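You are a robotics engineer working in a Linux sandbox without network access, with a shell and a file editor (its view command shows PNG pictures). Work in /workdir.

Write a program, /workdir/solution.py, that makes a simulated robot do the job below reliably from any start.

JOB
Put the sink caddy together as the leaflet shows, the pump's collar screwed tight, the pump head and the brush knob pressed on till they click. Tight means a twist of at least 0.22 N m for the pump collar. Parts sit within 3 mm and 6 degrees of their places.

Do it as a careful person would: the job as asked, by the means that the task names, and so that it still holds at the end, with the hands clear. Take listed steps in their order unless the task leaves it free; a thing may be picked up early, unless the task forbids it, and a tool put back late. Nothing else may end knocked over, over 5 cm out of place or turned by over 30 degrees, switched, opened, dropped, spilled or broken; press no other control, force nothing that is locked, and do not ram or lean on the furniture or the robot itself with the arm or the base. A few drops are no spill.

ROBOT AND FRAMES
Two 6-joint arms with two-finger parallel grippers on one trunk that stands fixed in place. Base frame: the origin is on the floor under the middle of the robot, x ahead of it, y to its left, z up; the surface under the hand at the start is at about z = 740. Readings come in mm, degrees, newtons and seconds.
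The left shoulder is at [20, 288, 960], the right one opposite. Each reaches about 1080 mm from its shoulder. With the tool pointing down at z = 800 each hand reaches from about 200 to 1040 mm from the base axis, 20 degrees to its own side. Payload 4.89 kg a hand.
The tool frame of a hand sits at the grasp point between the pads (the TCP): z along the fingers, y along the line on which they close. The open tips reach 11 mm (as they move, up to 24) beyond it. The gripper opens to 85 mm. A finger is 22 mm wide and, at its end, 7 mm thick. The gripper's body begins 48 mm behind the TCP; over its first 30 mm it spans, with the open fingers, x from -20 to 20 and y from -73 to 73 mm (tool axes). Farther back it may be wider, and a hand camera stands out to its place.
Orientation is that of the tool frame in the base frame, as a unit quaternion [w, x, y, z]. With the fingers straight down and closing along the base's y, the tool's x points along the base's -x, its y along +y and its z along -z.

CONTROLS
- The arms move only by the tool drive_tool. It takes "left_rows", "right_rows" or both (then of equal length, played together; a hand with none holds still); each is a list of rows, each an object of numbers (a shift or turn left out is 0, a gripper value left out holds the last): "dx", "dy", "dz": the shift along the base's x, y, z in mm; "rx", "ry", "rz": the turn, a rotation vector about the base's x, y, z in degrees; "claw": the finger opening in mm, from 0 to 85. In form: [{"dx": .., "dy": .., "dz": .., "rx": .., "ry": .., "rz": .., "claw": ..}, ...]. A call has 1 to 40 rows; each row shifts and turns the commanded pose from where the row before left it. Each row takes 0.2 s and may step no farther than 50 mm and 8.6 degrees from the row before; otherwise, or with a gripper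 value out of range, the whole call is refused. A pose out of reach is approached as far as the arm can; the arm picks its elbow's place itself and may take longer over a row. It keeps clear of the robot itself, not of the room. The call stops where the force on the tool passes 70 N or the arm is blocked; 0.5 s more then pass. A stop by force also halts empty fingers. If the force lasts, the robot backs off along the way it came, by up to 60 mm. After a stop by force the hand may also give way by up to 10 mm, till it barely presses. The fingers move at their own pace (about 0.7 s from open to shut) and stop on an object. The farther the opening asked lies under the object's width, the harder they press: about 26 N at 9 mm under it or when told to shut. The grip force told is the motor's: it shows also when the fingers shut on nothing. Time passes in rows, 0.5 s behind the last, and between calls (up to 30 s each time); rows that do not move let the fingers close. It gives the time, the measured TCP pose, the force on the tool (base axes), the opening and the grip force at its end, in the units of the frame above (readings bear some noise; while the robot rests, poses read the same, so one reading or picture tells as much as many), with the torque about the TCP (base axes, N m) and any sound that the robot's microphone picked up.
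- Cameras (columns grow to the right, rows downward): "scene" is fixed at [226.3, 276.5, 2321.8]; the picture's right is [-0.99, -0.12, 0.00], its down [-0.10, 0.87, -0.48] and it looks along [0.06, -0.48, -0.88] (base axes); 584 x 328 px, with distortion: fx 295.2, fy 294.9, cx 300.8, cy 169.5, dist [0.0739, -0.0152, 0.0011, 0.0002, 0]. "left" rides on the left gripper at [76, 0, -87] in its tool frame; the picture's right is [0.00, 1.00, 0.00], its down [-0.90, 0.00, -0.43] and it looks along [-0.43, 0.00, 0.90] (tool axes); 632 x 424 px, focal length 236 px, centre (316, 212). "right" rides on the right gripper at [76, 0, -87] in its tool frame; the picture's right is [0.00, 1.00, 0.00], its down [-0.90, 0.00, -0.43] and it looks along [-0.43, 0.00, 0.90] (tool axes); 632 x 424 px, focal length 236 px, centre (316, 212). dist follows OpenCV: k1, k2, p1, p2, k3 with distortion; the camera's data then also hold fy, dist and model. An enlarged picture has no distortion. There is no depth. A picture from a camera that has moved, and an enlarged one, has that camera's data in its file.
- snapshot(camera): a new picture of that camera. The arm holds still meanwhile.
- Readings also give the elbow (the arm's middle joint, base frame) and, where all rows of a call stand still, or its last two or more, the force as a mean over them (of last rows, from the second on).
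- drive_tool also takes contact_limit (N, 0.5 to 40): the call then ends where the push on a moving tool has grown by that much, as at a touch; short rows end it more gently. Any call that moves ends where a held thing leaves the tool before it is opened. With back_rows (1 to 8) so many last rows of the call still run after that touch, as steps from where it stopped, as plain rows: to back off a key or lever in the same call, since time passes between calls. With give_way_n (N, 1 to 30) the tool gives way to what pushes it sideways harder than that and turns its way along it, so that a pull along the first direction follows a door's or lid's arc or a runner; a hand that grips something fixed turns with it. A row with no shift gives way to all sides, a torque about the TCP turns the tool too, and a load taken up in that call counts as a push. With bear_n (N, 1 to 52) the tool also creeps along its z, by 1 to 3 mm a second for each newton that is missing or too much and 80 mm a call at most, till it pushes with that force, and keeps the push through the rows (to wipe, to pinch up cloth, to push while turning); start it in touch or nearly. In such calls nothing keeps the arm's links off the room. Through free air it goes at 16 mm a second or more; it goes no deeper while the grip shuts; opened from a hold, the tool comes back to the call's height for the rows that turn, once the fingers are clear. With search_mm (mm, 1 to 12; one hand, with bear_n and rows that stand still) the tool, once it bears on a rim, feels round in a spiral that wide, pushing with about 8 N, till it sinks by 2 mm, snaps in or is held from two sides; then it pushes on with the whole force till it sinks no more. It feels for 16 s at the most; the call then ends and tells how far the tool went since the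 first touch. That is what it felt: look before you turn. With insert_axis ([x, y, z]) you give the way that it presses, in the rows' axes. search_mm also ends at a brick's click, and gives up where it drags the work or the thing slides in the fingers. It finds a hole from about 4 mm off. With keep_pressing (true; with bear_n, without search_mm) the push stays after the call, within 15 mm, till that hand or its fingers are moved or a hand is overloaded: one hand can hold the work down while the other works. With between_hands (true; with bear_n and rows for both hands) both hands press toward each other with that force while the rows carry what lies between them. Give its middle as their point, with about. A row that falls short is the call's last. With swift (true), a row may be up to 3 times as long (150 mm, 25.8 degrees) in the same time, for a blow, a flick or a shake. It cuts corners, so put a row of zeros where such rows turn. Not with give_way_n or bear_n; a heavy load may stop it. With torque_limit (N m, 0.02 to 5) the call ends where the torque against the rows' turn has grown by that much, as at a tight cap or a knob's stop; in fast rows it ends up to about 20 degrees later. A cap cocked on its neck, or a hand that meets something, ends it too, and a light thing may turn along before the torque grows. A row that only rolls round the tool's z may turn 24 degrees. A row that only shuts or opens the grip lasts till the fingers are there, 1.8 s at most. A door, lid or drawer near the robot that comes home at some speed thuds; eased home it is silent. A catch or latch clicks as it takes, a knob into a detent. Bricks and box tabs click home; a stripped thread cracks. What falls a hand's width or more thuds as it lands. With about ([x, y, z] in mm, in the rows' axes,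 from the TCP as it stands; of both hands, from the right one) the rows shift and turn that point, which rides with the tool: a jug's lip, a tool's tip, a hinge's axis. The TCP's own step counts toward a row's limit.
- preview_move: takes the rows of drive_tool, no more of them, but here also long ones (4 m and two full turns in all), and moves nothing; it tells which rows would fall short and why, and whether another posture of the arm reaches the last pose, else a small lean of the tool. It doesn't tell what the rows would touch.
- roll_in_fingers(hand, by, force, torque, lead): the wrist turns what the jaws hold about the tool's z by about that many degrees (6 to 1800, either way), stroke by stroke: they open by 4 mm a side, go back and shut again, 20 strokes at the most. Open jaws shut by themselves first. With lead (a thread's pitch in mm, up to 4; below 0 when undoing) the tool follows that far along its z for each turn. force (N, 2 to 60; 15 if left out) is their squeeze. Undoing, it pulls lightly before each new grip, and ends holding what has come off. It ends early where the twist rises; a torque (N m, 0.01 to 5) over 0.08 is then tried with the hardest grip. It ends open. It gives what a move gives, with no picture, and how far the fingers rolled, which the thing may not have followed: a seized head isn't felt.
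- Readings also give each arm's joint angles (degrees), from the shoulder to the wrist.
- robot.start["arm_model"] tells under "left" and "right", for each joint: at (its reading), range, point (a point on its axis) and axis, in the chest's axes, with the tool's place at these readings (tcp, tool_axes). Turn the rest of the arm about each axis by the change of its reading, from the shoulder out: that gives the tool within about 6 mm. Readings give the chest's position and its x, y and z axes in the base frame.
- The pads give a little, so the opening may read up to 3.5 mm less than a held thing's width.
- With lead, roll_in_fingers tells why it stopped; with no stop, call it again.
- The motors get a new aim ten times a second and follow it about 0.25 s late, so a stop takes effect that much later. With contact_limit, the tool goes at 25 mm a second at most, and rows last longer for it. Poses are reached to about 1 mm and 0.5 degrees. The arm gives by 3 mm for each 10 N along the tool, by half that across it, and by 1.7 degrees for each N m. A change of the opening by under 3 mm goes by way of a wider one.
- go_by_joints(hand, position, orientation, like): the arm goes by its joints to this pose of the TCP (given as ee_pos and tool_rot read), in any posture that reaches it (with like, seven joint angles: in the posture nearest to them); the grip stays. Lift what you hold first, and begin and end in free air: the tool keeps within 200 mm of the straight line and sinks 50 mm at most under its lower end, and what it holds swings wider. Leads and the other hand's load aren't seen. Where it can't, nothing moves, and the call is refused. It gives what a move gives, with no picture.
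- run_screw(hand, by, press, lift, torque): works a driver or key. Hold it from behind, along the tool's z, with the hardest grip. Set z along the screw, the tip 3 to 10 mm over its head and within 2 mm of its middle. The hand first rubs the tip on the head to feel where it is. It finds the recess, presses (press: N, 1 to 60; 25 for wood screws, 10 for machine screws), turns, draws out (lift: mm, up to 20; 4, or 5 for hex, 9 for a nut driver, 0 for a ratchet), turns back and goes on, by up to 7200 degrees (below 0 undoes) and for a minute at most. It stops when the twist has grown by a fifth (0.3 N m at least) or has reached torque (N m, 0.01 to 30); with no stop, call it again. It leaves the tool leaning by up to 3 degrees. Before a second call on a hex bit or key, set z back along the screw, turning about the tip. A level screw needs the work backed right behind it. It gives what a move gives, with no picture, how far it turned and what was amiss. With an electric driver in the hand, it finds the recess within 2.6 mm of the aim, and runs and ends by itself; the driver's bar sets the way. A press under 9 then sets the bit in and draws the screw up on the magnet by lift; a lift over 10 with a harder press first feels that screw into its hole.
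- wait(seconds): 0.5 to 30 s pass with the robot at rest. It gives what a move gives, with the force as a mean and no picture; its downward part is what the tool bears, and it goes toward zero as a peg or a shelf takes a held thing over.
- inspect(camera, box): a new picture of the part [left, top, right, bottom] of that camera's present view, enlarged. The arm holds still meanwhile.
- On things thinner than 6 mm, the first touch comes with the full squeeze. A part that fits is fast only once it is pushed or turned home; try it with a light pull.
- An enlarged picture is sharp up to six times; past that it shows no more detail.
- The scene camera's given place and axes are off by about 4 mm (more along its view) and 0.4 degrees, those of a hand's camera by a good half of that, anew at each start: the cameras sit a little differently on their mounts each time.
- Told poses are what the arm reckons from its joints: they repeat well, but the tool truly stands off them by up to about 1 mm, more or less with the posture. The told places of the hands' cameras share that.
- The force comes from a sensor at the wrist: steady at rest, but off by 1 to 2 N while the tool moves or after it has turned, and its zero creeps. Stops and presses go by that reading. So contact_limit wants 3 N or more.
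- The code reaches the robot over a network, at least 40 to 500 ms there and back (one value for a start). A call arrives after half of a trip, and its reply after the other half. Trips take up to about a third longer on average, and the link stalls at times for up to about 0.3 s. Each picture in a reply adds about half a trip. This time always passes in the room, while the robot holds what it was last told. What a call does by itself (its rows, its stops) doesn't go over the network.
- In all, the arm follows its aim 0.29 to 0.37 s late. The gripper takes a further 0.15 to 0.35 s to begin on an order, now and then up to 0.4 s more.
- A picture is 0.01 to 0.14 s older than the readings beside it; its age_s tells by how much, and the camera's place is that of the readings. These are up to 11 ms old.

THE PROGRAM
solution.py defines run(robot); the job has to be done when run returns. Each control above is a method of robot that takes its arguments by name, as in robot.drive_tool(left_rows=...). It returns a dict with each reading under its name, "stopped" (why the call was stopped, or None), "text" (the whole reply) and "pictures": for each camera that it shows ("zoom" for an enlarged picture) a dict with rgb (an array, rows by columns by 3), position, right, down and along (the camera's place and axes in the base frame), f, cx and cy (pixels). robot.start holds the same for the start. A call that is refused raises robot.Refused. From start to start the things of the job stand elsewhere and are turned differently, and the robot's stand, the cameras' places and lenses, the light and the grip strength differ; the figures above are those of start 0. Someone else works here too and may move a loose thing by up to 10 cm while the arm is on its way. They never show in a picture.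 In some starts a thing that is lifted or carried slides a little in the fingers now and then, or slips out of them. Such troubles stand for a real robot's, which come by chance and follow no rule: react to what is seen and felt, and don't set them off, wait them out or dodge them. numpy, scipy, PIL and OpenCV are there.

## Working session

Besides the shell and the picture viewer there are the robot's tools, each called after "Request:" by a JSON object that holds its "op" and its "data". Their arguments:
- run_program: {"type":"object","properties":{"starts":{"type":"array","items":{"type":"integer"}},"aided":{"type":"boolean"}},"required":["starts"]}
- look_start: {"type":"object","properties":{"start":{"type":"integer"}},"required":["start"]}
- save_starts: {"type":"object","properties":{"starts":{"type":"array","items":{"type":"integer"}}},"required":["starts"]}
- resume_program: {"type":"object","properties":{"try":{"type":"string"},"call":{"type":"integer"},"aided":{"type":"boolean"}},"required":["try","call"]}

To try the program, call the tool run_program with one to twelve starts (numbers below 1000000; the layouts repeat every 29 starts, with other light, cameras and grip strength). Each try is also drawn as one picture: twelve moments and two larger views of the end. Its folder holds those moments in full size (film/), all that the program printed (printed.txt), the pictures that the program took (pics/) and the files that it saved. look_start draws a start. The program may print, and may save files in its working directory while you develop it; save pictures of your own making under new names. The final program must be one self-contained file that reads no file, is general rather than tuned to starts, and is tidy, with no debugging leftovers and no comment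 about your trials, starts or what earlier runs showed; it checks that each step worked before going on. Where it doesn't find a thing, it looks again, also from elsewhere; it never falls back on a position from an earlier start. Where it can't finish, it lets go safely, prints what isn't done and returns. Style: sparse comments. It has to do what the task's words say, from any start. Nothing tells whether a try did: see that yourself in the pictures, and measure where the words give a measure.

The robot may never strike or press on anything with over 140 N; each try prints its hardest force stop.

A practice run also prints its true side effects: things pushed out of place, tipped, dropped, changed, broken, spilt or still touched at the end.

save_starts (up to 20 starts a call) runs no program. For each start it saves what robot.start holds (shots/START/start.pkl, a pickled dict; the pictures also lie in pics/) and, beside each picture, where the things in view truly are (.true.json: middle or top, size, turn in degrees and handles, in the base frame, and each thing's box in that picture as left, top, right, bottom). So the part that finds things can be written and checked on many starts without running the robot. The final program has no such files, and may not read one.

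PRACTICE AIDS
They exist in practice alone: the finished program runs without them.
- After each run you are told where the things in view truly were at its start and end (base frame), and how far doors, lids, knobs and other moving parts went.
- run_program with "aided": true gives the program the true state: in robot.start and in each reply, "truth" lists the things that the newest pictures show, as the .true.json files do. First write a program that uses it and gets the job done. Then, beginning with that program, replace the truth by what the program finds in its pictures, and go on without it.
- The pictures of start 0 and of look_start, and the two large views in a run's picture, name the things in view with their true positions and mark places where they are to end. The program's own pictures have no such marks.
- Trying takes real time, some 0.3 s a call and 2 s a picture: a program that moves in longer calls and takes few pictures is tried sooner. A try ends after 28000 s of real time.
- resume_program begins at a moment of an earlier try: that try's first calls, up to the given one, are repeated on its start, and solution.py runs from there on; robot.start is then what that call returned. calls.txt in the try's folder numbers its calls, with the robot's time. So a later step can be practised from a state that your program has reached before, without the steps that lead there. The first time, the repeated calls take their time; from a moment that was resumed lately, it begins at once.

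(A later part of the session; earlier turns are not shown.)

```bash
cd /workdir && cat src/f_arm.py src/g_scene.py src/g_scene2.py; cat mock.py; cat par.sh sm.sh build.sh
```

```text
# ---------------------------------------------------------------- an arm

ARM_BASE, REACH = np.array([60, -420, 960.0]), 806
WRIST_RADII = np.array([64, 50, 64, 50, 64, 50, 50, 50.0])


class Arm:
    def __init__(self, robot, side):
        self.robot, self.side = robot, side
        self.mirror = np.array([1, 1 if side == 'right' else -1, 1])
        self.mount, self.calibration, self.table_tint = CAMERA, 0, None
        self.holding, self.in_hand, self.width = None, None, 0
        self.sounds = []
        self.read(robot.start)

    def read(self, reply):
        w, x, y, z = reply[f'{self.side}_tool_rot']
        self.pose = Pose(reply[f'{self.side}_ee_pos'], Rotation.from_quat([x, y, z, w]).as_matrix())
        self.opening = min(reply[f'{self.side}_grip_width'], OPEN)
        self.force = np.array(reply[f'{self.side}_ft_force'])
        self.moment = np.array(reply[f'{self.side}_moment'])

    def posture(self, tool):
        """For tool poses: what is left to the arm's limits, the wrist's roll, and points along wrist and forearm."""
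        z, x = tool.axis * self.mirror, tool.R[..., 0] * self.mirror
        third = tool.p * self.mirror - 242 * z - ARM_BASE
        out = length(third[..., :2])
        pan = np.arctan2(third[..., 1], third[..., 0]) - np.arcsin(133.3 / np.maximum(out, 134))
        across = np.stack([-np.sin(pan), np.cos(pan), 0 * pan], -1)
        link = unit(np.cross(z, across))
        second = third - 99.7 * link
        first = second - 133.3 * across
        roll = np.degrees(np.arctan2((np.cross(link, -x) * z).sum(-1), -(x * link).sum(-1))) * self.mirror[1]
        span, toward = length(first), unit(first)
        bend = np.arccos(np.clip((span ** 2 + 392 ** 2 - 425 ** 2) / (2 * 392 * span), -1, 1))[..., None]
        forearm = np.cross(toward, across) * np.sin(bend) - toward * np.cos(bend)
        points = [third, (third + second) / 2, second, (second + first) / 2]
        points = np.stack(points + [first + d * forearm for d in (0, 70, 140, 210)], -2)
        left = np.min([REACH - span, 3 * (out - 250), 3 * (third[..., 0] - 150), 3 * (166 - abs(roll))], 0)
        return left, roll, (points + ARM_BASE) * self.mirror

    def balls(self, tool, opening):
        hand = hand_balls(round(opening))
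        centres = np.concatenate([tool.apply(hand[:, :3]), self.posture(tool)[2]], -2)
        return centres, np.r_[hand[:, 3] + hand[:, 4], WRIST_RADII]

    def between(self, a, b, step):
        """Poses on the straight way from a to b, on which the wrist rolls within its range."""
        twist = heading(((align(a.axis, b.axis) @ a.R).T @ b.R)[:, 0])
        roll = self.posture(b)[1] - self.posture(a)[1]
        twist = roll + wrap(twist - roll)
        count = int(max(length(b.p - a.p) / step, np.hypot(twist, 1.3 * angle(a.axis, b.axis)) / 8)) + 1
        return stack([Pose(a.p + s * (b.p - a.p),
                           align(a.axis, a.axis + s * (b.axis - a.axis)) @ a.R @ turn(Z, s * twist))
                      for s in np.linspace(0, 1, count + 1)])

    def drive(self, rows, **options):
        """Plays the rows; tells whether a limit among the options ended them."""
        for k in range(0, len(rows), 40):
            reply = self.robot.drive_tool(**{f'{self.side}_rows': rows[k:k + 40]}, **options)
            self.read(reply)
            self.sounds.append(str(reply.get('heard')))
            stopped = reply['stopped'] or ''
            if self.holding and (self.opening < self.width - 4 or 'left the tool' in stopped):
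                raise Trouble(f'the {self.holding} slipped')
            if stopped and 'asked' not in stopped:
                raise Trouble(stopped)
            if stopped:
                return True
        return False

    def follow(self, poses, step=45, **options):
        rows, last = [], self.pose
        for pose in poses:
            move = np.r_[pose.p - last.p, rotvec(pose.R @ last.R.T)]
            count = int(max(length(move[:3]) / step, length(move[3:]) / 8.5)) + 1
            rows += [dict(zip(('dx', 'dy', 'dz', 'rx', 'ry', 'rz'), (move / count).tolist()))] * count
            last = pose
        touched = self.drive(rows + [{}, {}], **options)
        if not touched and length(self.pose.p - last.p) > 12:
            raise Trouble(f'the {self.side} arm fell short')
        return touched

    def move(self, pose, step=45, **options):
        return self.follow(self.between(self.pose, pose, step)[1:], step, **options)

    def move_exactly(self, pose, step=15):
        for _ in range(2):
            self.move(pose, step)
            if length((self.pose.p - pose.p) * [1, 1, 0.4]) < 0.55:
                break

    def feel(self, pose, force, step=1.5):
        return self.move(pose, step, contact_limit=force)

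    def grip(self, name, width):
        self.drive([{'claw': 0.0}])
        self.drive([{}, {}])
        if not -3.5 < self.opening - width < 2.5:
            raise Trouble(f'the fingers missed the {name}')
        self.holding, self.width = name, self.opening

    def set_fingers(self, opening):
        opening = float(min(opening, OPEN))
        if abs(opening - self.opening) > 1:
            self.drive([{'claw': opening}])

    def let_go(self, opening):
        self.holding = None
        self.set_fingers(opening)

    def picture(self, box):
        box = [float(v) for v in box]
        for _ in range(3):
            picture = self.robot.inspect(camera=self.side, box=box)['pictures']['zoom']
            if np.percentile(picture['rgb'], 80) > 55:
                break
        return picture

    def box_round(self, P, margin):
        """The part of the picture that shows points given in the tool's frame."""
        q = self.mount.local(P)
        uv = q[:, :2] / np.maximum(q[:, 2:], 20) * FOCAL + PICTURE / 2
        share = ((np.ptp(uv, axis=0) + 2 * margin * FOCAL / np.median(q[:, 2])) / PICTURE).max()
        half = np.clip(share, 1 / 6, 0.9) * PICTURE / 2
        middle = np.clip((uv.min(0) + uv.max(0)) / 2, half, PICTURE - half)
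        return np.r_[middle - half, middle + half]

    def view(self, picture):
        axes = np.array([picture[key] for key in ('right', 'down', 'along')]).T
        tool = Pose(self.pose.p, Rotation.from_matrix(axes @ CAMERA.R.T).as_matrix())
        return View(picture, tool, self.mount, self.opening, self.table_tint)

    def view_of(self, P, margin):
        return self.view(self.picture(self.box_round(self.pose.local(P), margin)))

    def calibrate(self):
        pictures = [self.picture(self.box_round([(0, y, 0)], 28)) for y in (46, -46)]
        mount, support = calibrate(pictures, self.opening)
        if support > self.calibration:
            self.mount, self.calibration = mount, support


# ---------------------------------------------------------------- what stands where

CELL, ROOMY = 8.0, 30.0
GROUND = np.stack(np.meshgrid(np.arange(0, 1500, CELL), np.arange(-1000, 1000, CELL), TABLE, indexing='ij'), -1)[:, :, 0]


def filled_hull(cells):
    mask = np.zeros(GROUND.shape[:2], np.uint8)
    return cv2.fillConvexPoly(mask, cv2.convexHull(np.int32(cells[:, ::-1])), 1) > 0


def distance_to(mask):
    return np.minimum(cv2.distanceTransform(np.uint8(~mask), cv2.DIST_L2, cv2.DIST_MASK_PRECISE), 999) * CELL


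def cell_of(P, grid):
    index = np.rint((P - GROUND[0, 0]) / CELL).astype(int)[..., :grid.ndim]
    return grid[tuple(np.moveaxis(np.clip(index, 0, np.array(grid.shape) - 1), -1, 0))]


class Scene:
    def __init__(self):
        self.poses = {}
        self.inland = self.field = None

    def bare(self, view):
        """At half size, the pixels that show the table or a known part."""
        mask = np.uint8(view.likeness('table', view.rgb(view.pixels(2))) > 0.5)
        for name, pose in self.poses.items():
            mask |= view.cover(pose.apply(SHAPES[name].corners))
        return cv2.morphologyEx(mask, cv2.MORPH_OPEN, np.ones((3, 3))) * view.unhidden

    def apart(self, name, pose, views):
        """From 0 to 1, how far a part on the table has only bare table and known parts round it in the pictures."""
        corners, shares = pose.apply(SHAPES[name].corners), []
        if name not in STEPS or corners[:, 2].min() > TABLE + 8 or not views:
            return 1
        for view in views:
            hull = view.cover(corners)
            ring = cv2.dilate(hull, None, iterations=int(3 * view.f / length(pose.p - view.camera.p)) + 1) > hull
            shares.append(self.bare(view)[ring].sum() / (view.unhidden[ring].sum() + 1))
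        return min(np.mean(shares) + 0.1, 1)

    def map(self, views):
        """Finds the table, and the room that walls and things other than the parts may fill."""
        masks = [self.bare(view) for view in views]

        def seen_through(P):
            return np.any([sample(mask, view.project(P) / 2) > 230 for view, mask in zip(views, masks)], 0)

        free = seen_through(GROUND)
        labels, count = ndimage.label(ndimage.binary_dilation(ndimage.binary_opening(free), iterations=3))
        if not count:
            raise Trouble('no table in sight')
        cells = np.argwhere(free & (labels == np.bincount(labels.ravel())[1:].argmax() + 1))
        table = filled_hull(cells)
        self.inland = distance_to(~table) - distance_to(table)

        levels = np.arange(0, 400, CELL, np.float32)
        height = np.zeros(table.shape)
        taken = table & ~free
        clear = seen_through(GROUND[taken][:, None] + levels[:, None] * Z)
        height[taken] = np.where(clear.any(1), levels[clear.argmax(1)], levels[-1])
        height = np.minimum(height, np.minimum(30 + 2 * distance_to(free), 270))

        own = (np.array([(x, y) for x in (0, 480) for y in (-560, 560)]) - GROUND[0, 0, :2]) / CELL
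        height += np.minimum(0.8 * distance_to(filled_hull(np.r_[cells, own])), 270)
        depths = {a: GROUND[table] @ turn(Z, a) @ X for a in range(-60, 61)}
        square = max(depths, key=lambda a: (depths[a] < depths[a].min() + 2 * CELL).sum())
        for a in {square - 90, square, square + 90} & set(depths):
            height[GROUND @ turn(Z, a) @ X > depths[a].max()] = np.inf
        across = np.stack([distance_to(level < height) for level in levels])
        self.field = np.stack([np.hypot(across[k::-1], levels[:k + 1, None, None]).min(0) - CELL / 2
                               for k in range(len(levels))], -1)

    def gap_to_parts(self, P, radius, ignore=()):
        radius = np.broadcast_to(radius, P.shape[:-1])
        gap = np.full(radius.shape, ROOMY)
        low = P[..., 2] - radius < TABLE + 180 + ROOMY
        P, radius, least = P[low], radius[low], gap[low]
        for name, pose in self.poses.items():
            if name not in ignore:
                corners = pose.apply(SHAPES[name].corners)
                near = np.flatnonzero(P[:, 2] - radius < corners[:, 2].max() + least)
                outside = length(P[near] - np.clip(P[near], corners.min(0), corners.max(0)))
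                near = near[outside - radius[near] < np.maximum(least[near], 0.1)]
                least[near] = np.minimum(least[near], SHAPES[name].distance(pose.local(P[near])) - radius[near])
        gap[low] = least
        return gap

    def gap(self, P, radius, ignore=()):
        """The room between balls and everything else, up to ROOMY."""
        fixed = np.minimum(P[..., 2] - TABLE, cell_of(P, self.field))
        return np.minimum(fixed - radius, self.gap_to_parts(P, radius, ignore))

    def open_ground(self, ignore):
        """For each cell of the table, how far the nearest thing or edge is."""
        room = np.minimum(self.inland - 25, self.field[..., 0])
        for name, pose in self.poses.items():
            if name != ignore:
                outline_cells = (pose.apply(SHAPES[name].corners) - GROUND[0, 0])[:, :2] / CELL
                room = np.minimum(room, distance_to(filled_hull(np.rint(outline_cells))))
        return room


def resting(name, R, middle, level=TABLE):
    """The pose in which a part, so turned, rests on that level with its middle over the given point."""
    shape = SHAPES[name]
    p = middle - R @ shape.bulk
    return Pose((p[0], p[1], level - (shape.corners @ R[2]).min()), R)


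def best_views(views, name, pose, others):
    """Up to four views that show a place well, and from different sides."""
    P, chosen = pose.apply(thinned(SHAPES[name].skin, 12)), []
    value = {view: in_sight(view, P, name, others).mean() / length(view.camera.p - pose.p) for view in views}
    while len(chosen) < 4 and max(value.values()) > 1 / 1500:
        chosen.append(max(value, key=value.get))
        for view in views:
            value[view] *= min(angle(view.camera.p - pose.p, chosen[-1].camera.p - pose.p) / 30, 1)
    return chosen


def colour_evidence(view, name, others):
    """At half size: where a picture has the part's colour, and where it shows neither the hand nor another part;
    and the same two for a part that lies apart, which has the table round it."""
    rgb = view.rgb(view.pixels(2))
    valid, clear = view.unhidden.copy(), view.unhidden.copy()
    for other, pose in others.items():
        inside = view.cover(pose.apply(SHAPES[other].corners)) > 0
        if inside.any():
            valid[inside], clear[inside] = valid[inside] * (1 - view.likeness(other, rgb[inside])), 0
    like, strange = view.likeness(name, rgb), 1 - view.likeness('table', rgb)
    return np.uint8(np.dstack([like * clear, clear, like * valid, valid])), np.uint8(strange * clear)


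def sightings(scene, name, views, expected):
    """Fits of a part to the spots that have its colour, in rounds from the usual ways to rest to the odd ones."""
    shape, step = SHAPES[name], STEPS.get(name)
    others = {other: pose for other, pose in scene.poses.items() if other != name}
    evidence = {view: colour_evidence(view, name, others) for view in views}
    table, kit = GROUND[scene.inland > 0], np.mean([(780, 0, TABLE)] + [pose.p for pose in others.values()], 0)
    axes = [np.arange(table[:, k].min(), table[:, k].max(), 4) for k in (0, 1)]
    rests = step.rests if step else [0]

    def summed(layer, P, among):
        return sum(np.float32(sample(evidence[view][layer], view.project(P) / 2)) for view in among)

    for (rise, apart), tilt in product(((0, True), (22, False), (0, False), (10, False), (32, False)), rests):
        extent = np.ptp(shape.corners @ turn(Y, tilt).T, axis=0)
        P = lattice(*axes, TABLE + rise + 0.7 * extent[2]).reshape(len(axes[0]), -1, 3)
        sums = summed(0, P, views)
        value = sums[..., 0] / (sums[..., 1] + 200) if apart else sums[..., 2] / (sums[..., 3] + 200)
        value *= scene.gap_to_parts(P, 2, [name]) > 0
        value -= ndimage.grey_opening(value, int(extent[:2].min() / 2.6) + 4)
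        value = ndimage.gaussian_filter(value, np.sqrt(extent[0] * extent[1]) / 14)
        value *= (cell_of(P, scene.inland) > 12) & (length(abs(P) - abs(ARM_BASE)) < REACH + 340)
        if not apart:
            value *= scene.gap_to_parts(P * [1, 1, 0] + (TABLE + rise - 6) * Z, 0, [name]) < min(shape.radius, 25)
        peaks = (value == ndimage.maximum_filter(value, 5)) & (value > 0.04)
        clutter = ndimage.gaussian_filter(summed(1, P, views) / (sums[..., 1] + 200), 5 + shape.radius / 4)
        value *= (1 - clutter) ** 3 / (1 + (length(P - kit) / 480) ** 6)
        period = 360 if tilt % 180 or not step else step.period
        reach, loose = 3 + shape.radius / 4, 1.0 * (not apart)
        spread = reach, reach, 0.5 + 6 * loose, 0, (2 + 16 * loose) * (tilt % 180 > 0), 17 * (period > 0)
        found = []
        for spot in P[peaks][np.argsort(-value[peaks])[:7]]:
            guesses = [resting(name, turn(Z, yaw) @ turn(Y, tilt), spot, TABLE + rise)
                       for yaw in range(0, period or 1, 30)]
            seen_from = best_views(views, name, guesses[0], others)
            quality, pose = fit(name, guesses, seen_from, others, spread)
            if not step:
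                turns = [pose @ Pose(R=turn(Z, yaw)) for yaw in range(0, 360, 90)]
                quality, pose = best_of(fit(name, [guess], seen_from, others, spread) for guess in turns)
            skin = pose.apply(shape.skin)
            if quality and np.quantile(scene.gap_to_parts(skin, 0, [name]), 0.15) > -2:
                unexplained = summed(0, skin, seen_from)[:, 3].mean() / 255 / max(len(seen_from), 2)
                quality *= scene.apart(name, pose, seen_from) * np.interp(unexplained, (0, 0.5, 0.7), (0.3, 0.88, 1))
                quality -= 0.05 * (not apart or tilt != rests[0]) + max(length(pose.p - kit) - 550, 0) / 1000
                found.append((quality - 0.07 * (expected is not None and length(pose.p - expected.p) > 160), pose))
                if found[-1][0] > 0.6:
                    break
        yield found
# fuzzes the job's logic against a kinematic robot with true perception and random troubles
exec(open('dev.py').read())
import traceback
RUNS=sorted(glob.glob('runs/028_*')+glob.glob('runs/03[23]_*'))
real_map=Scene.map
class W: pass
def mid(n,p): return p.apply(SHAPES[n].middle)
def noisy(p): return p+W.rng.normal(0,.25,3)
def near(n,p,d): return n in W.T and length(mid(n,p)-mid(n,W.T[n]))<d and W.rng.random()>.02*W.k
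def same(n,p):
    t=W.T[n]
    if n not in STEPS: return noisy(t)
    A=alike(n,t); return noisy(A[int(np.einsum('nij,ij->n',A.R,p.R).argmax())])
def covered(n): return n in('spring','seal','barrel') and W.seated(n) and (n=='spring' or W.seated('collar',12))
def track(n,p,v,o): return (.8,same(n,p)) if near(n,p,14) and not covered(n) else (.05,p)
def refine(n,p,f,v,o,s): return (.8,Pose(same(n,p).p,p.R)) if near(n,p,4) and not covered(n) else (.05,p)
def track_held(n,p,v,o,b=False): return .8,Pose(p.p+mid(n,W.T[n])-mid(n,p),p.R)
def sightings(sc,n,v,e):
    if W.rng.random()<.03*W.k: yield [(.6,resting(n,np.eye(3),W.spot()))]
    elif not covered(n) and W.T[n].apply(SHAPES[n].corners)[:,2].min()<TABLE+40 and W.rng.random()>.03*W.k: yield [(.8,noisy(W.T[n]))]
def coil_shows(b,v): return 1*W.seated('spring')
def best_views(v,*a): return v[:2]
Scene.apart=lambda *a:1
def _map(s,v): s.inland,s.field=W.scene.inland,W.scene.field
Scene.map=_map
Arm.calibrate=lambda s:setattr(s,'calibration',1)
def _init(s,p,tool,m,o,t=None):
    s.f,s.centre,s.size,s.tool,s.camera,s.opening,s.held,s.table_tint=FOCAL,PICTURE/2,PICTURE,tool,tool@m,o,{},None
real_init=View.__init__
def sights(views,n,p,o,c): return [v for v in views if in_sight(v,p.apply(thinned(SHAPES[n].skin,20)),n,o).mean()>.15]
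def seat_of(n):
    st=STEPS[n]; p=W.T[st.parent]; return p.apply(st.seat)-(n=='collar')*min(W.screwed/120,9)*Z
W.seated=staticmethod(lambda n,d=4:length(mid(n,W.T[n])-SHAPES[n].middle[2]*Z-seat_of(n))<d+14*(n=='head') and (STEPS[n].parent=='caddy' or W.seated(STEPS[n].parent)))
class Fake:
    class Refused(Exception): pass
    def __init__(s):
        s.pose={'left':Pose((545,133,1049),DOWN),'right':Pose((605,-280,1008),DOWN)}; s.open={'left':85.,'right':85.}; s.held=None; s.calls=0; s.M=0; s.worst=(0,); s.start=s.reply()
    def pic(s,k):
        R=(s.pose[k]@CAMERA).R; return dict(rgb=np.full((2,2,3),128),right=R[:,0],down=R[:,1],along=R[:,2])
    def reply(s,**k):
        r=dict(stopped=None,pictures={a:s.pic(a) for a in s.pose})
        for a,p in s.pose.items():
            x,y,z,w=Rotation.from_matrix(np.array(p.R)).as_quat(); r.update({a+'_tool_rot':[w,x,y,z],a+'_ee_pos':list(p.p),a+'_grip_width':s.open[a],a+'_ft_force':[0,0,0],a+'_moment':[0,0,s.M if s.held else 0]})
        return {**r,**k}
    def inspect(s,camera,box):
        s.calls+=1; assert np.isfinite(box).all() and 0<=box[0]<box[2]<=632.001 and 0<=box[1]<box[3]<=424.001,box
        if W.rng.random()<.004*W.k and s.calls>40:
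            n=W.rng.choice([n for n in ['caddy',*STEPS] if (n=='caddy' or not W.seated(n,12)) and (not s.held or s.held[0]!=n)]); W.note.append('move '+n)
            G=[n]+[m for m in STEPS if n=='caddy' and W.seated(m,12)]
            if not(s.held and s.held[0] in G):
                for _ in range(200):
                    d=turn(Z,W.rng.uniform(0,360))@X*W.rng.uniform(30,100)-(W.T[n].apply(SHAPES[n].corners)[:,2].min()-TABLE)*Z
                    if W.scene.gap_to_parts((W.T[n]+d).apply(SHAPES[n].skin),0,G).min()>4 and cell_of(W.T[n].p+d,W.scene.inland)>40 and cell_of(W.T[n].p+d,W.scene.field)>30 and all(s.free(W.T[m]+d,m) for m in G): W.T.update({m:W.T[m]+d for m in G}); break
        return s.reply(pictures={'zoom':s.pic(camera)})
    def free(s,p,n): return all((SHAPES[n].distance(p.local(c))-r).min()>5 for a in W.job.arms for c,r in [a.balls(s.pose[a.side],85)])
    def fall(s,n,wild):
        p=W.T[n]; st=STEPS[n]; s.held=None
        foot=p.p if p.axis[2]>0 or not st.reversible else p.apply(SHAPES[n].height*Z)
        if not wild and length((foot-seat_of(n))[:2])<3.5 and abs(p.axis[2])>.98:
            W.T[n]=p+(seat_of(n)-foot)*(1 if W.rng.random()>.05*W.k or n in FAST or n=='spring' else np.array([0,0,1]))+(n in('seal','brush'))*(W.rng.random()<.1*W.k)*3*X; return
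        if not wild and p.apply(SHAPES[n].corners)[:,2].min()<TABLE+28: W.T[n]=p+max(TABLE-p.apply(SHAPES[n].corners)[:,2].min(),0)*Z; return
        for k in range(999):
            W.T[n]=resting(n,turn(Z,W.rng.uniform(0,360))@turn(Y,W.rng.choice(st.rests)),p.p+W.rng.normal(0,20+k,3))
            if W.scene.gap_to_parts(W.T[n].apply(SHAPES[n].skin),0,[n]).min()>0 and cell_of(W.T[n].p,W.scene.inland)>30 and cell_of(W.T[n].p,W.scene.field)>30 and s.free(W.T[n],n): break
        W.note.append('fell %s %d'%(n,angle(W.T[n].axis,Z)))
    def drive_tool(s,left_rows=None,right_rows=None,contact_limit=None,torque_limit=None):
        s.calls+=1; assert s.calls<6000; a='left' if left_rows else 'right'; rows=left_rows or right_rows; assert 0<len(rows)<=40; json.dumps([rows,contact_limit,torque_limit]); heard=None
        for row in rows:
            d,r=(np.array([row.get(k+c,0) for c in 'xyz'],float) for k in 'dr'); assert length(d)<=50 and length(r)<=8.6,row
            s.pose[a]=Pose(s.pose[a].p+d,Rotation.from_rotvec(r,degrees=True).as_matrix()@s.pose[a].R); arm=W.job.arms[a=='right']
            if length(d)+length(r):
                g=W.scene.gap(*arm.balls(s.pose[a],s.open[a]),[s.held[0]] if s.held else []).min()
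                if g<s.worst[0]: s.worst=(round(g,1),[f.name for f in traceback.extract_stack()[3:] if f.name not in('drive','follow','drive_tool','assemble','work')],s.calls)
            if 'claw' in row:
                assert 0<=row['claw']<=85
                if row['claw']==0:
                    c=s.pose[a].apply((0,0,15)); n=min(STEPS,key=lambda n:SHAPES[n].distance(W.T[n].local(c))-20*(n==W.want[0])); s.open[a]=0
                    if n==W.want[0] and min(x.distance(W.T[n].local(c)) for x in SHAPES[n].solids)<16 and W.rng.random()>.02*W.k: s.held=n,s.pose[a].inv()@W.T[n]; s.open[a]=float(W.want[1])
                else:
                    s.open[a]=row['claw']
                    if s.held: s.fall(s.held[0],False)
            if s.held:
                n=s.held[0]; W.T[n]=s.pose[a]@s.held[1]; on=W.seated(n,12)
                if n=='collar' and on:
                    W.screwed-=r[2]; s.M=.04+max(W.screwed-1060,0)*.015
                    if torque_limit and (s.M>torque_limit+.04 or W.rng.random()<.002*W.k): return s.reply(stopped='as asked')
                if STEPS[n].snaps and on and contact_limit and d[2]<0:
                    h=W.T[n].p[2]-seat_of(n)[2]
                    if contact_limit<5 and h<7: return s.reply(stopped='as asked')
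                    if h<.5:
                        if n not in W.snapped: W.snapped.add(n); heard='snap'
                        return s.reply(stopped='as asked',heard=heard)
                if not on and length(d)>5 and W.rng.random()<.002*W.k: s.fall(n,True); s.open[a]=0; return s.reply(stopped='the held thing left the tool')
                if not on and length(d)>5 and W.rng.random()<.003*W.k: s.held=n,s.pose[a].inv()@(W.T[n]+-W.rng.uniform(2,8)*Z)
            if contact_limit and length(d) and W.rng.random()<.004*W.k: return s.reply(stopped='as asked')
            if W.rng.random()<.0001*W.k: return s.reply(stopped='blocked')
        return s.reply()
_grip=Arm.grip
def grip(s,n,w): W.want=n,w; return _grip(s,n,w)
Arm.grip=grip
_ji=Job.__init__
def ji(s,r): _ji(s,r); W.job=s
Job.__init__=ji
say=print
def print(*a): W.note.append(' '.join(map(str,a)))
lo,hi=map(int,os.environ.get('SEEDS','0 8').split())
for seed in range(lo+int(sys.argv[1]),hi,2):
    d=RUNS[seed%len(RUNS)]; R,S=surveys(d); W.rng=np.random.default_rng(seed); W.k=float(os.environ.get('K',1)); W.note=[]; W.screwed=0; W.snapped=set()
    W.T={n:Pose(*p) for n,p in R[S[0][-1]+1]['poses'].items()}; tr=R[S[0][-1]]['truth']; del R
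    W.T={n:p if length(mid(n,p)-tr[n]['centre'])<9 else tp(tr[n],n) for n,p in W.T.items()}
    W.T={n:p+(TABLE-low)*(low<TABLE+3)*Z for n,p in W.T.items() for low in [p.apply(SHAPES[n].corners)[:,2].min()]}
    View.__init__=real_init; W.scene=Scene(); W.scene.poses=W.T; real_map(W.scene,[v for v in load_views(d,lambda r:r['id'] in S[0][:28]) if v.f<600]); View.__init__=_init
    W.spot=staticmethod(lambda:np.array([W.rng.uniform(650,900),W.rng.uniform(-300,300),TABLE]))
    r=Fake(); t=time.time()
    try: run(r)
    except Exception: W.note.append('CRASH '+traceback.format_exc()[-700:])
    bad=[n for n in STEPS if not W.seated(n)]; ok=W.note[-1]=='done' and not bad
    if not ok: pickle.dump(({n:(p.p,p.R) for n,p in W.job.poses.items()},W.scene.inland,W.scene.field,W.job.done),open('fail%d.pkl'%seed,'wb'))
    W.note=[x for i,x in enumerate(W.note) if x not in W.note[max(i-1,0):i]]
    say(seed,d[-3:],r.calls,'%.0fs'%(time.time()-t),len(W.note),r.worst if r.worst[0]<-4 else '','' if ok else ([(n,W.T[n].p.round(),round(angle(W.T[n].axis,Z)),seat_of(n).round()) for n in bad[:1]],W.note[-int(os.environ.get('N',7)):]),flush=True)
#!/bin/sh
export OMP_NUM_THREADS=1; (python $1 0 > a0.txt 2>&1 &  python $1 1 > a1.txt 2>&1; wait); cat a0.txt a1.txt
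#!/bin/sh
for d in runs/$1*; do s=${d##*start}; echo "--- $s L$((s%29)) $(grep END $d/log.txt | cut -c1-60)"; grep -E "PRINT|BAD|CRASH|Error|  !" $d/log.txt | grep -v "snap" | sed 's/  */ /g; s/PRINT //' | cut -c1-110 | head -${2:-8}; done
#!/bin/sh
cd /workdir; if [ "$1" = final ]; then cat src/*.py > solution.py; else cat src/*.py devlog.py $1 > solution.py; fi; python -m py_compile solution.py
```

```bash
cd /workdir && cat src/a_geom.py src/c_hand.py src/d_view.py
```

```text
"""Assembles the sink caddy in the order of its leaflet. Lengths are in mm, angles in degrees."""
from collections import Counter
from contextlib import suppress
from copy import copy
from functools import cached_property, lru_cache
from itertools import cycle, product

import cv2
import numpy as np
from scipy import ndimage
from scipy.spatial.transform import Rotation

X, Y, Z = np.eye(3)
TABLE = 740.0


class Trouble(Exception):
    """A step went wrong; it may be tried again."""


# ---------------------------------------------------------------- geometry

def length(v):
    return np.sqrt(np.einsum('...i,...i', v, v))


def unit(v):
    return v / np.maximum(length(v), 1e-9)[..., None]


def turn(axis, degrees):
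    return cv2.Rodrigues(unit(np.asarray(axis, float)) * np.radians(degrees))[0]


def rotvec(R):
    return Rotation.from_matrix(R).as_rotvec(degrees=True)


def angle(a, b):
    return np.degrees(np.arccos(np.clip((unit(a) * unit(b)).sum(-1), -1, 1)))


def align(a, b):
    """The shortest turn that takes direction a to direction b."""
    axis = np.cross(a, b)
    return turn(axis if np.linalg.norm(axis) > 1e-9 else X, angle(a, b))


def heading(v):
    return np.degrees(np.arctan2(v[1], v[0]))


def wrap(degrees, period=360):
    return (degrees + period / 2) % period - period / 2


class Pose:
    """A place and an orientation, or a whole array of them."""

    def __init__(self, p=(0, 0, 0), R=np.eye(3)):
        p, R = np.array(p, float), np.array(R, float)
        many = np.broadcast_shapes(p.shape[:-1], R.shape[:-2])
        self.p, self.R = np.broadcast_to(p, many + (3,)), np.broadcast_to(R, many + (3, 3))

    def __matmul__(self, other):
        return Pose((self.R @ other.p[..., None])[..., 0] + self.p, self.R @ other.R)

    def __add__(self, shift):
        return Pose(self.p + shift, self.R)

    def __getitem__(self, index):
        return Pose(self.p[index], self.R[index])

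    def __len__(self):
        return len(self.p)

    def apply(self, points):
        P = np.asarray(points, float)
        return P @ self.R.swapaxes(-1, -2) + (self.p[..., None, :] if P.ndim > 1 else self.p)

    def local(self, points):
        P = np.asarray(points, float)
        return (P - (self.p[..., None, :] if P.ndim > 1 else self.p)) @ self.R

    def inv(self):
        return Pose(-self.p @ self.R, self.R.T)

    def turned(self, R, about):
        return Pose(R @ (self.p - about) + about, R @ self.R)

    def back(self, distance):
        return self + -distance * self.axis

    @property
    def axis(self):
        return self.R[..., 2]

    @property
    def yaw(self):
        return heading(self.R[:, 0])


def stack(poses):
    return Pose([pose.p for pose in poses], [pose.R for pose in poses])


def outline(a, b, r, steps):
    """Corners of a rectangle with half sizes a, b and corner radius r, anticlockwise."""
    if a == b == r:
        t = (np.arange(4 * steps) + 0.5) * np.pi / 2 / steps
        return r * np.stack([np.cos(t), np.sin(t)], 1)
    t = (np.arange(4)[:, None] + np.linspace(0, 1, steps)).ravel() * np.pi / 2
    signs = np.repeat([[1, 1], [-1, 1], [-1, -1], [1, -1]], steps, 0)
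    return signs * [a - r, b - r] + r * np.stack([np.cos(t), np.sin(t)], 1)


class Solid:
    """Rounded rectangles (z, a, b, r) stacked along z."""

    def __init__(self, levels, at=(0, 0), seen=True):
        self.levels, self.at, self.seen = np.array(levels, float), np.array(at, float), seen
        _, a, b, r = self.levels[0]
        steps = 12 if a == b == r else 5 if r else 1
        self.rings = np.array([np.c_[outline(a, b, r, steps) + at, np.full(4 * steps, z)]
                               for z, a, b, r in self.levels])

    def distance(self, P):
        zs = self.levels[:, 0]
        a, b, r = (np.interp(P[..., 2], zs, self.levels[:, k]) for k in (1, 2, 3))
        u, v = np.abs(P[..., 0] - self.at[0]) - a + r, np.abs(P[..., 1] - self.at[1]) - b + r
        side = np.hypot(np.maximum(u, 0), np.maximum(v, 0)) + np.minimum(np.maximum(u, v), 0) - r
        end = np.maximum(zs[0] - P[..., 2], P[..., 2] - zs[-1])
        return np.hypot(np.maximum(side, 0), np.maximum(end, 0)) + np.minimum(np.maximum(side, end), 0)

    def edges(self):
        """Rows of start, end and the normals of the two faces that meet there."""
        V = self.rings
        W = np.roll(V, -1, 1)
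        sides = unit(np.cross(W[1:] - V[:-1], V[1:] - W[:-1]))
        cap = np.broadcast_to(Z, V[:1].shape)
        faces = np.concatenate([-cap, sides, cap])
        around = np.stack([V, W, faces[:-1], faces[1:]], 2)
        upward = np.stack([V[:-1], V[1:], sides, np.roll(sides, 1, 1)], 2)
        return np.concatenate([around.reshape(-1, 4, 3), upward.reshape(-1, 4, 3)])

    def skin(self, spacing):
        low, high = self.rings.min((0, 1)), self.rings.max((0, 1))
        points = []
        for z in np.linspace(low[2], high[2], int((high[2] - low[2]) / spacing) + 2):
            a, b, r = (np.interp(z, self.levels[:, 0], self.levels[:, k]) for k in (1, 2, 3))
            for k in np.arange(1, 0, -spacing / min(a, b)) if z in (low[2], high[2]) else [1]:
                loop = outline(a * k, b * k, r * k, 5) + self.at
                loop = np.r_[loop, loop[:1]]
                way = np.r_[0, np.cumsum(np.linalg.norm(np.diff(loop, axis=0), axis=1))]
                s = np.linspace(0, way[-1], int(way[-1] / spacing) + 4, endpoint=False)
                points.append(np.c_[np.interp(s, way, loop[:, 0]), np.interp(s, way, loop[:, 1]), 0 * s + z])
        return np.concatenate(points)


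def lathe(*profile, **options):
    return Solid([(z, r, r, r) for r, z in profile], **options)


def block(a, b, low, high, **options):
    return Solid([(low, a, b, 0), (high, a, b, 0)], **options)


def rim(a, b, r, z, at=(0, 0), facing=Z):
    """The edge of a hole in a flat face."""
    loop = outline(a, b, r, 12 if r else 1) + at
    V = np.c_[loop, np.full(len(loop), z)]
    normal = np.broadcast_to(facing, V.shape)
    return np.stack([V, np.roll(V, -1, 0), normal, normal], 1)


def bore(r, z, **options):
    return rim(r, r, r, z, **options)


class Shape:
    def __init__(self, solids, rims=(), hollows=()):
        self.solids, self.hollows = solids, hollows
        corners = np.concatenate([s.rings.reshape(-1, 3) for s in solids])
        self.corners, self.height = corners, corners[:, 2].max()
        self.middle = (corners.min(0) + corners.max(0)) / 2
        self.radius = np.linalg.norm(corners - self.middle, axis=1).max()
        self.skin = np.concatenate([s.skin(np.clip(self.radius / 7, 3, 7)) for s in solids])
        self.bulk = self.skin.mean(0)
        edges = np.concatenate([*rims, *(s.edges() for s in solids if s.seen)])
        drawn = np.arange(len(edges)) < sum(map(len, rims))
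        span = edges[:, 1] - edges[:, 0]
        count = np.ceil(length(span) / np.clip(self.radius / 20, 1, 3.5)).astype(int)
        of = np.repeat(np.arange(len(edges)), count)
        along = np.concatenate([(np.arange(n) + 0.5) / max(n, 1) for n in count])
        self.points = edges[of, 0] + span[of] * along[:, None]
        self.tangents, self.normals, self.drawn = unit(span[of]), edges[of, 2:], drawn[of]
        self.lengths = length(span)[of] / count[of]

    def distance(self, P):
        outer = np.min([solid.distance(P) for solid in self.solids], 0)
        return np.max([outer] + [-hollow.distance(P) for hollow in self.hollows], 0)

    def hides(self, P, eye, depth=0.2):
        """Which of the points P lie behind this shape, seen from the eye."""
        ray = unit(eye - P)
        nearest = ((self.middle - P) * ray).sum(1)
        near = length(P + np.maximum(nearest, 0)[:, None] * ray - self.middle) < self.radius + 3
        if near.any():
            steps = np.linspace(np.maximum(nearest[near] - self.radius, 0.8), nearest[near] + self.radius, 36).T
            near[near] = (self.distance(P[near, None] + steps[..., None] * ray[near, None]) < -depth).any(1)
        return near

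    def visible_edges(self, eye):
        facing = np.einsum('nkj,nj->nk', self.normals, eye - self.points) > 0
        border = facing[:, 0] != facing[:, 1]
        index = np.flatnonzero(border | (self.drawn & facing[:, 0]))
        return index[~self.hides(self.points[index], eye)]


# ---------------------------------------------------------------- the hand

DOWN = np.diag([-1.0, 1, -1])
CAMERA = Pose((76, 0, -87), turn(Y, -25.55) @ turn(Z, 90))
FOCAL, PICTURE = 235.6, np.array([632, 424])
OPEN = 85.0

# Edges of an open finger, y counted from its pad: the target for calibrating the hand's camera.
PAD_EDGES = np.array([[(-10.72, 0, -18), (-10.76, 0, 4)], [(-5, 0, 10.41), (5, 0, 10.41)],
                      [(9.5, 1.5, 9.43), (9.5, 6, 9.43)], [(11, 1.65, -25), (11, 1.63, 5)],
                      [(11, 6.74, -25), (11, 6.68, 5)], [(11, 2.3, -26.78), (11, 6, -26.78)]])


def tip_reach(opening):
    return np.sqrt(57.15 ** 2 - (opening / 2 - 5) ** 2) - 32.7


@lru_cache(None)
def hand_balls(opening):
    """The hand as rows of x, y, z, radius and the gap to keep round that ball; the pads come first."""
    h, t = opening / 2, tip_reach(opening)
    knuckle, heel = np.array([h + 8.5, t - 45]), np.array([h + 27, t - 52])
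    crank = np.array([np.interp(opening, (0, 30, 60, 85), (56, 62, 65, 64)), -66 - 0.28 * opening])
    side = [(x, h + 3.5, t - d, 3.5, 1) for x in (-7.3, 0, 7.3) for d in np.linspace(3.5, 34, 6)]
    side += [(x, h + 10, t - d, 3.5, 1.5) for x in (-4.5, 4.5) for d in np.linspace(10, 36, 5)]
    links = [*np.linspace(knuckle, (12, -81), 5), *np.linspace(heel, crank, 5), (knuckle + heel) / 2]
    side += [(x, y, z, 8, 3) for x in (-9, 9) for y, z in links]
    side += [(0, 12, -69, 21, 3), (0, 30, -86, 21, 3), (0, 48, -84, 12, 3)]
    both = np.repeat(side, 2, 0) * np.tile([[1] * 5, [1, -1, 1, 1, 1]], (len(side), 1))
    rest = [(24 * np.cos(a), 24 * np.sin(a), -114, 16, 4) for a in np.arange(8) * np.pi / 4]
    rest += [(0, 0, z, 41, 8) for z in range(-135, -270, -30)]
    rest += [(-43, y, z, 16, 4) for y in (-6, 6) for z in (-96, -114)]
    rest += [(81, -6, -101, 19, 5), (81, 6, -101, 19, 5), (55, 0, -116, 14, 4)]
    return np.r_[both, rest]


PAD_BALLS = 36


def hand_hides(P, opening):
    """Which points, given in the tool's frame, the hand hides from its own camera."""
    balls = hand_balls(round(opening))
    balls = balls[balls[:, 2] > -100]
    C, span = balls[:, :3] - CAMERA.p, P - CAMERA.p
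    ahead = unit(span) @ C.T
    along = np.minimum(ahead, length(span)[:, None])
    covered = (C * C).sum(1) - 2 * along * ahead + along ** 2 < (balls[:, 3] + 1.5 * balls[:, 4]) ** 2
    between_pads = (abs(P[:, 1]) < opening / 2 - 0.7) & (span[:, 2] > -0.75 * span[:, 0])
    return covered.any(1) & ~between_pads


# ---------------------------------------------------------------- pictures

# Ranges of greenness, warmth and brightness, counted from those of the table.
COLOURS = {
    'table': ((-0.05, 0.06), (-0.14, 0.17), (-1.3, 0.6)),
    'caddy': ((-0.15, -0.07), (-0.08, 0.17), (-0.7, 1)),
    'rack': ((-0.12, -0.01), (0.14, 0.6), (-0.8, 0.5)),
    'bottle': ((-0.2, 0.25), (0.62, 2.2), (-2, 0)),
    'seal': ((-0.8, -0.27), (0.5, 1.4), (-1.7, 0.2)),
    'barrel': ((-0.15, -0.06), (-0.15, 0.18), (-0.65, 1)),
    'spring': ((-0.16, -0.035), (-0.15, 0.14), (-0.9, 0.7)),
    'piston': ((-0.24, 0), (-1.3, -0.35), (-1.3, 0.3)),
    'collar': ((-0.24, -0.07), (-0.15, 0.29), (-0.95, 0.9)),
    'head': ((-0.18, -0.01), (-0.12, 0.08), (-1.8, -0.25)),
    'cup': ((-0.19, -0.06), (-0.15, 0.14), (-1.1, 0.9)),
    'brush': ((-0.12, -0.02), (0.24, 0.58), (-0.9, 0.5)),
    'knob': ((-0.2, -0.07), (0.26, 0.56), (-1.5, -0.3)),
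    'grid': ((-0.17, -0.07), (-0.26, 0.01), (-1.9, -0.3)),
    'fin': ((0.035, 0.26), (-0.7, 0.1), (-1.3, 0.1)),
}
SCATTER = np.r_[np.zeros((1, 6)), np.random.default_rng(0).uniform(-1, 1, (199, 6))]


def tints(rgb):
    """Greenness, warmth and brightness on a log scale; the first two hardly change in a shadow."""
    return np.log(rgb + 12) @ np.float32([[-1 / 2, 1, 1 / 3], [1, 0, 1 / 3], [-1 / 2, -1, 1 / 3]])


def sample(image, uv, border=cv2.BORDER_CONSTANT):
    flat = uv.reshape(-1, 2).astype(np.float32)
    grid = np.pad(flat, ((0, -len(flat) % 512 or 512), (0, 0))).reshape(-1, 512, 2)
    values = cv2.remap(image, grid, None, cv2.INTER_LINEAR, borderMode=border)
    return values.reshape(-1, *image.shape[2:])[:len(flat)].reshape(uv.shape[:-1] + image.shape[2:])


def contrast(a, b):
    return 24 * length(np.sqrt(a + 20) - np.sqrt(b + 20))


class View:
    def __init__(self, picture, tool, mount, opening, usual_tint=None):
        self.image = cv2.GaussianBlur(np.ascontiguousarray(picture['rgb'], np.uint16) * 256, (0, 0), 0.8)
        self.f, self.centre = picture['f'], np.array([picture['cx'], picture['cy']]) - 0.5
        self.size = np.array(self.image.shape[1::-1])
        self.tool, self.camera, self.opening, self.held = tool, tool @ mount, opening, {}
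        tint = tints(self.rgb(self.pixels(6)))
        green = (abs(tint[..., 0] - 0.14) < 0.07) & (abs(tint[..., 1] - 0.12) < 0.3) & (tint[..., 2] > 4.2)
        self.table_tint = np.median(tint[green], 0) if green.mean() > 0.06 else None
        self.reference = np.float32(next(t for t in (self.table_tint, usual_tint, (0.12, 0.13, 5)) if t is not None))

    def pixels(self, step):
        return np.stack(np.meshgrid(*(np.arange(0.0, n, step) for n in self.size)), -1)

    def project(self, P):
        q = self.camera.local(P)
        return q[..., :2] / np.maximum(q[..., 2:], 1) * self.f + self.centre

    def shows(self, P):
        uv = self.project(P)
        shown = (uv > 3).all(1) & (uv < self.size - 4).all(1)
        shown[shown] = ~hand_hides(self.tool.local(P[shown]), self.opening)
        return shown

    @cached_property
    def unhidden(self):
        """A mask, at half size, of what the hand leaves in sight."""
        uv = self.pixels(8) + 3.5
        rays = np.c_[(uv.reshape(-1, 2) - self.centre) / self.f, np.ones(uv.size // 2)]
        shown = np.uint8(255 * self.shows(self.camera.apply(500 * rays))).reshape(uv.shape[:2])
        return cv2.erode(cv2.resize(shown, tuple(self.size // 2), interpolation=cv2.INTER_NEAREST), None)

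    def cover(self, P):
        """A mask, at half size, of the hull of the points P."""
        mask = np.zeros_like(self.unhidden)
        if self.camera.local(P)[:, 2].min() > 30:
            cv2.fillConvexPoly(mask, cv2.convexHull(np.int32(self.project(P) / 2 + 0.5)), 1)
        return cv2.dilate(mask, np.ones((5, 5)))

    def rgb(self, uv):
        return sample(self.image, uv, cv2.BORDER_REPLICATE) / np.float32(256)

    def likeness(self, name, rgb):
        """How well colours fit that of the named thing, from 0 to 1."""
        tint, (low, high) = tints(rgb) - self.reference, np.float32(COLOURS[name]).T
        inside = np.minimum(tint - low, high - tint) / np.float32([0.025, 0.1, 0.2])
        return np.clip(np.minimum(np.minimum(inside[..., 0], inside[..., 1]), inside[..., 2]) + 0.5, 0, 1)

    def steps(self, uv, normal, reach):
        """The strongest steps of colour across each point: their offsets in pixels, and their strengths."""
        s = np.arange(-np.ceil(reach) - 2, np.ceil(reach) + 3)
        line = uv[:, None] + s[:, None] * normal[:, None]
        beside = (normal[:, ::-1] * [1, -1])[:, None]
        profile = sum(self.rgb(line + k * beside) for k in (-1, 0, 1)) / 3
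        slope = contrast(profile[:, 2:], profile[:, :-2])
        a, b, c = slope[:, :-2], slope[:, 1:-1], slope[:, 2:]
        offset = s[2:-2] + np.clip(0.5 * (a - c) / np.minimum(a - 2 * b + c, -1e-6), -1, 1)
        strength = ((b >= a) & (b > c)) * b ** 2 / (b ** 2 + 10 ** 2) * (0.7 + 0.3 * b / (b.max(1)[:, None] + 1e-6))
        best = np.argsort(-strength, 1)[:, :5]
        return np.take_along_axis(offset, best, 1), np.take_along_axis(strength, best, 1)


class Edges:
    """Model edges in a picture: their places, outward normals, and pixels moved across per mm of shift."""

    def __init__(self, view, P, tangent, outward):
        self.view, self.P, self.uv = view, P, view.project(P)
        flow = (view.project(P + 0.1 * np.eye(3)[:, None]) - self.uv).transpose(1, 2, 0) / 0.1
        normal = unit(np.einsum('nij,nj->ni', flow, tangent))[:, ::-1] * [1, -1]
        pull = np.einsum('ni,nij->nj', normal, flow)
        sign = np.where((pull * outward).sum(1) < 0, -1, 1)[:, None]
        self.normal, self.pull, self.scale = normal * sign, pull * sign, length(pull)

    def sides(self, P, gap):
        """The colours just inside and just outside the edges, were they at the places P."""
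        uv, across = self.view.project(P), self.normal * np.hypot(gap * self.scale, 1)[:, None]
        return self.view.rgb(uv - across), self.view.rgb(uv + across)

    def terms(self, frame, reach, weight):
        J = np.c_[self.pull @ frame.R, np.radians(np.cross(self.P - frame.p, self.pull)) @ frame.R]
        steps = self.view.steps(self.uv, self.normal, reach * np.median(self.scale) + 2)
        noise = np.hypot(0.8, self.scale * np.maximum(length(self.P - self.view.camera.p) - 220, 0) / 200)
        return J, self.scale, noise, *steps, weight * np.ones(len(J))


def nudged(pose, move, frame):
    R = Rotation.from_rotvec(move[..., 3:] @ frame.R.T, degrees=True).as_matrix()
    return pose.turned(R, frame.p) + move[..., :3] @ frame.R.T


def lattice(*axes):
    return np.stack(np.meshgrid(*axes, indexing='ij'), -1).reshape(-1, len(axes))


def settle(J, scale, noise, offset, strength, weight, spread, start, reach):
    """The small move that best lays the edges on the steps near them, and the support they then have."""
    free = spread > 0
    A, prior = J[:, free], 1 / spread[free] ** 2

    def match(moves, blur):
        sigma = np.hypot(blur * scale, noise)
        gap = offset - (moves @ J.T)[..., None]
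        likely = strength * np.exp(-0.5 * (gap / sigma[:, None]) ** 2)
        best = likely.argmax(2)[..., None]
        return *(np.take_along_axis(values, best, 2)[..., 0] for values in (weight[:, None] * likely, gap)), sigma

    moves = SCATTER * np.minimum(2 * spread, reach * scale.mean() / (abs(J).max(0) + 1e-9))
    moves = moves[[0, *np.argsort(-match(moves, reach / 5)[0].sum(1))[:7]]]
    for blur in np.geomspace(max(reach / 3.5, 0.2), 0.2, 6):
        support, gap, sigma = match(moves, blur)
        weighted = A.T * (support / sigma ** 2)[:, None]
        push = weighted @ gap[..., None] - (prior * (start + moves)[:, free])[..., None]
        moves[:, free] += np.linalg.solve(weighted @ A + np.diag(prior), push)[..., 0]
    support = support.sum(1) / weight.sum()
    best = (support - 0.004 * (start + moves)[:, free] ** 2 @ prior).argmax()
    return moves[best], support[best]


def calibrate(pictures, opening):
    """The camera's pose in the tool's frame, from pictures of the open fingers, and how well they fit."""
    ends = [(PAD_EDGES + [0, opening / 2, 0]) * [1, side, 1] for side in (1, -1)]
    fingers = [(View(picture, Pose(), CAMERA, opening), np.concatenate([np.linspace(a, b, 14) for a, b in lines]),
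                np.repeat(unit(lines[:, 1] - lines[:, 0]), 14, 0)) for picture, lines in zip(pictures, ends)]
    spread, sideways, results = np.array([3, 3, 6, 0.3, 0.3, 0.3]), np.arange(-10, 10.1, 0.8), []
    for depth in range(-12, 13, 4):
        shifts = lattice(sideways, sideways, depth)
        steps = [contrast(*Edges(view, P, T, T).sides(P + shifts[:, None] @ CAMERA.R.T, 0.7)) for view, P, T in fingers]
        total = np.r_[shifts[sum((step / (step + 30)).mean(1) for step in steps).argmax()], 0, 0, 0]
        for reach in (2, 1, 0.4):
            hand = nudged(Pose(), total, CAMERA)
            terms = [Edges(view, hand.apply(P), T, T).terms(CAMERA, reach, 20) for view, P, T in fingers]
            move, support = settle(*map(np.concatenate, zip(*terms)), spread, total, reach)
            total += move
        results.append((nudged(Pose(), total, CAMERA).inv() @ CAMERA, support))
    return max(results, key=lambda result: result[1])
```

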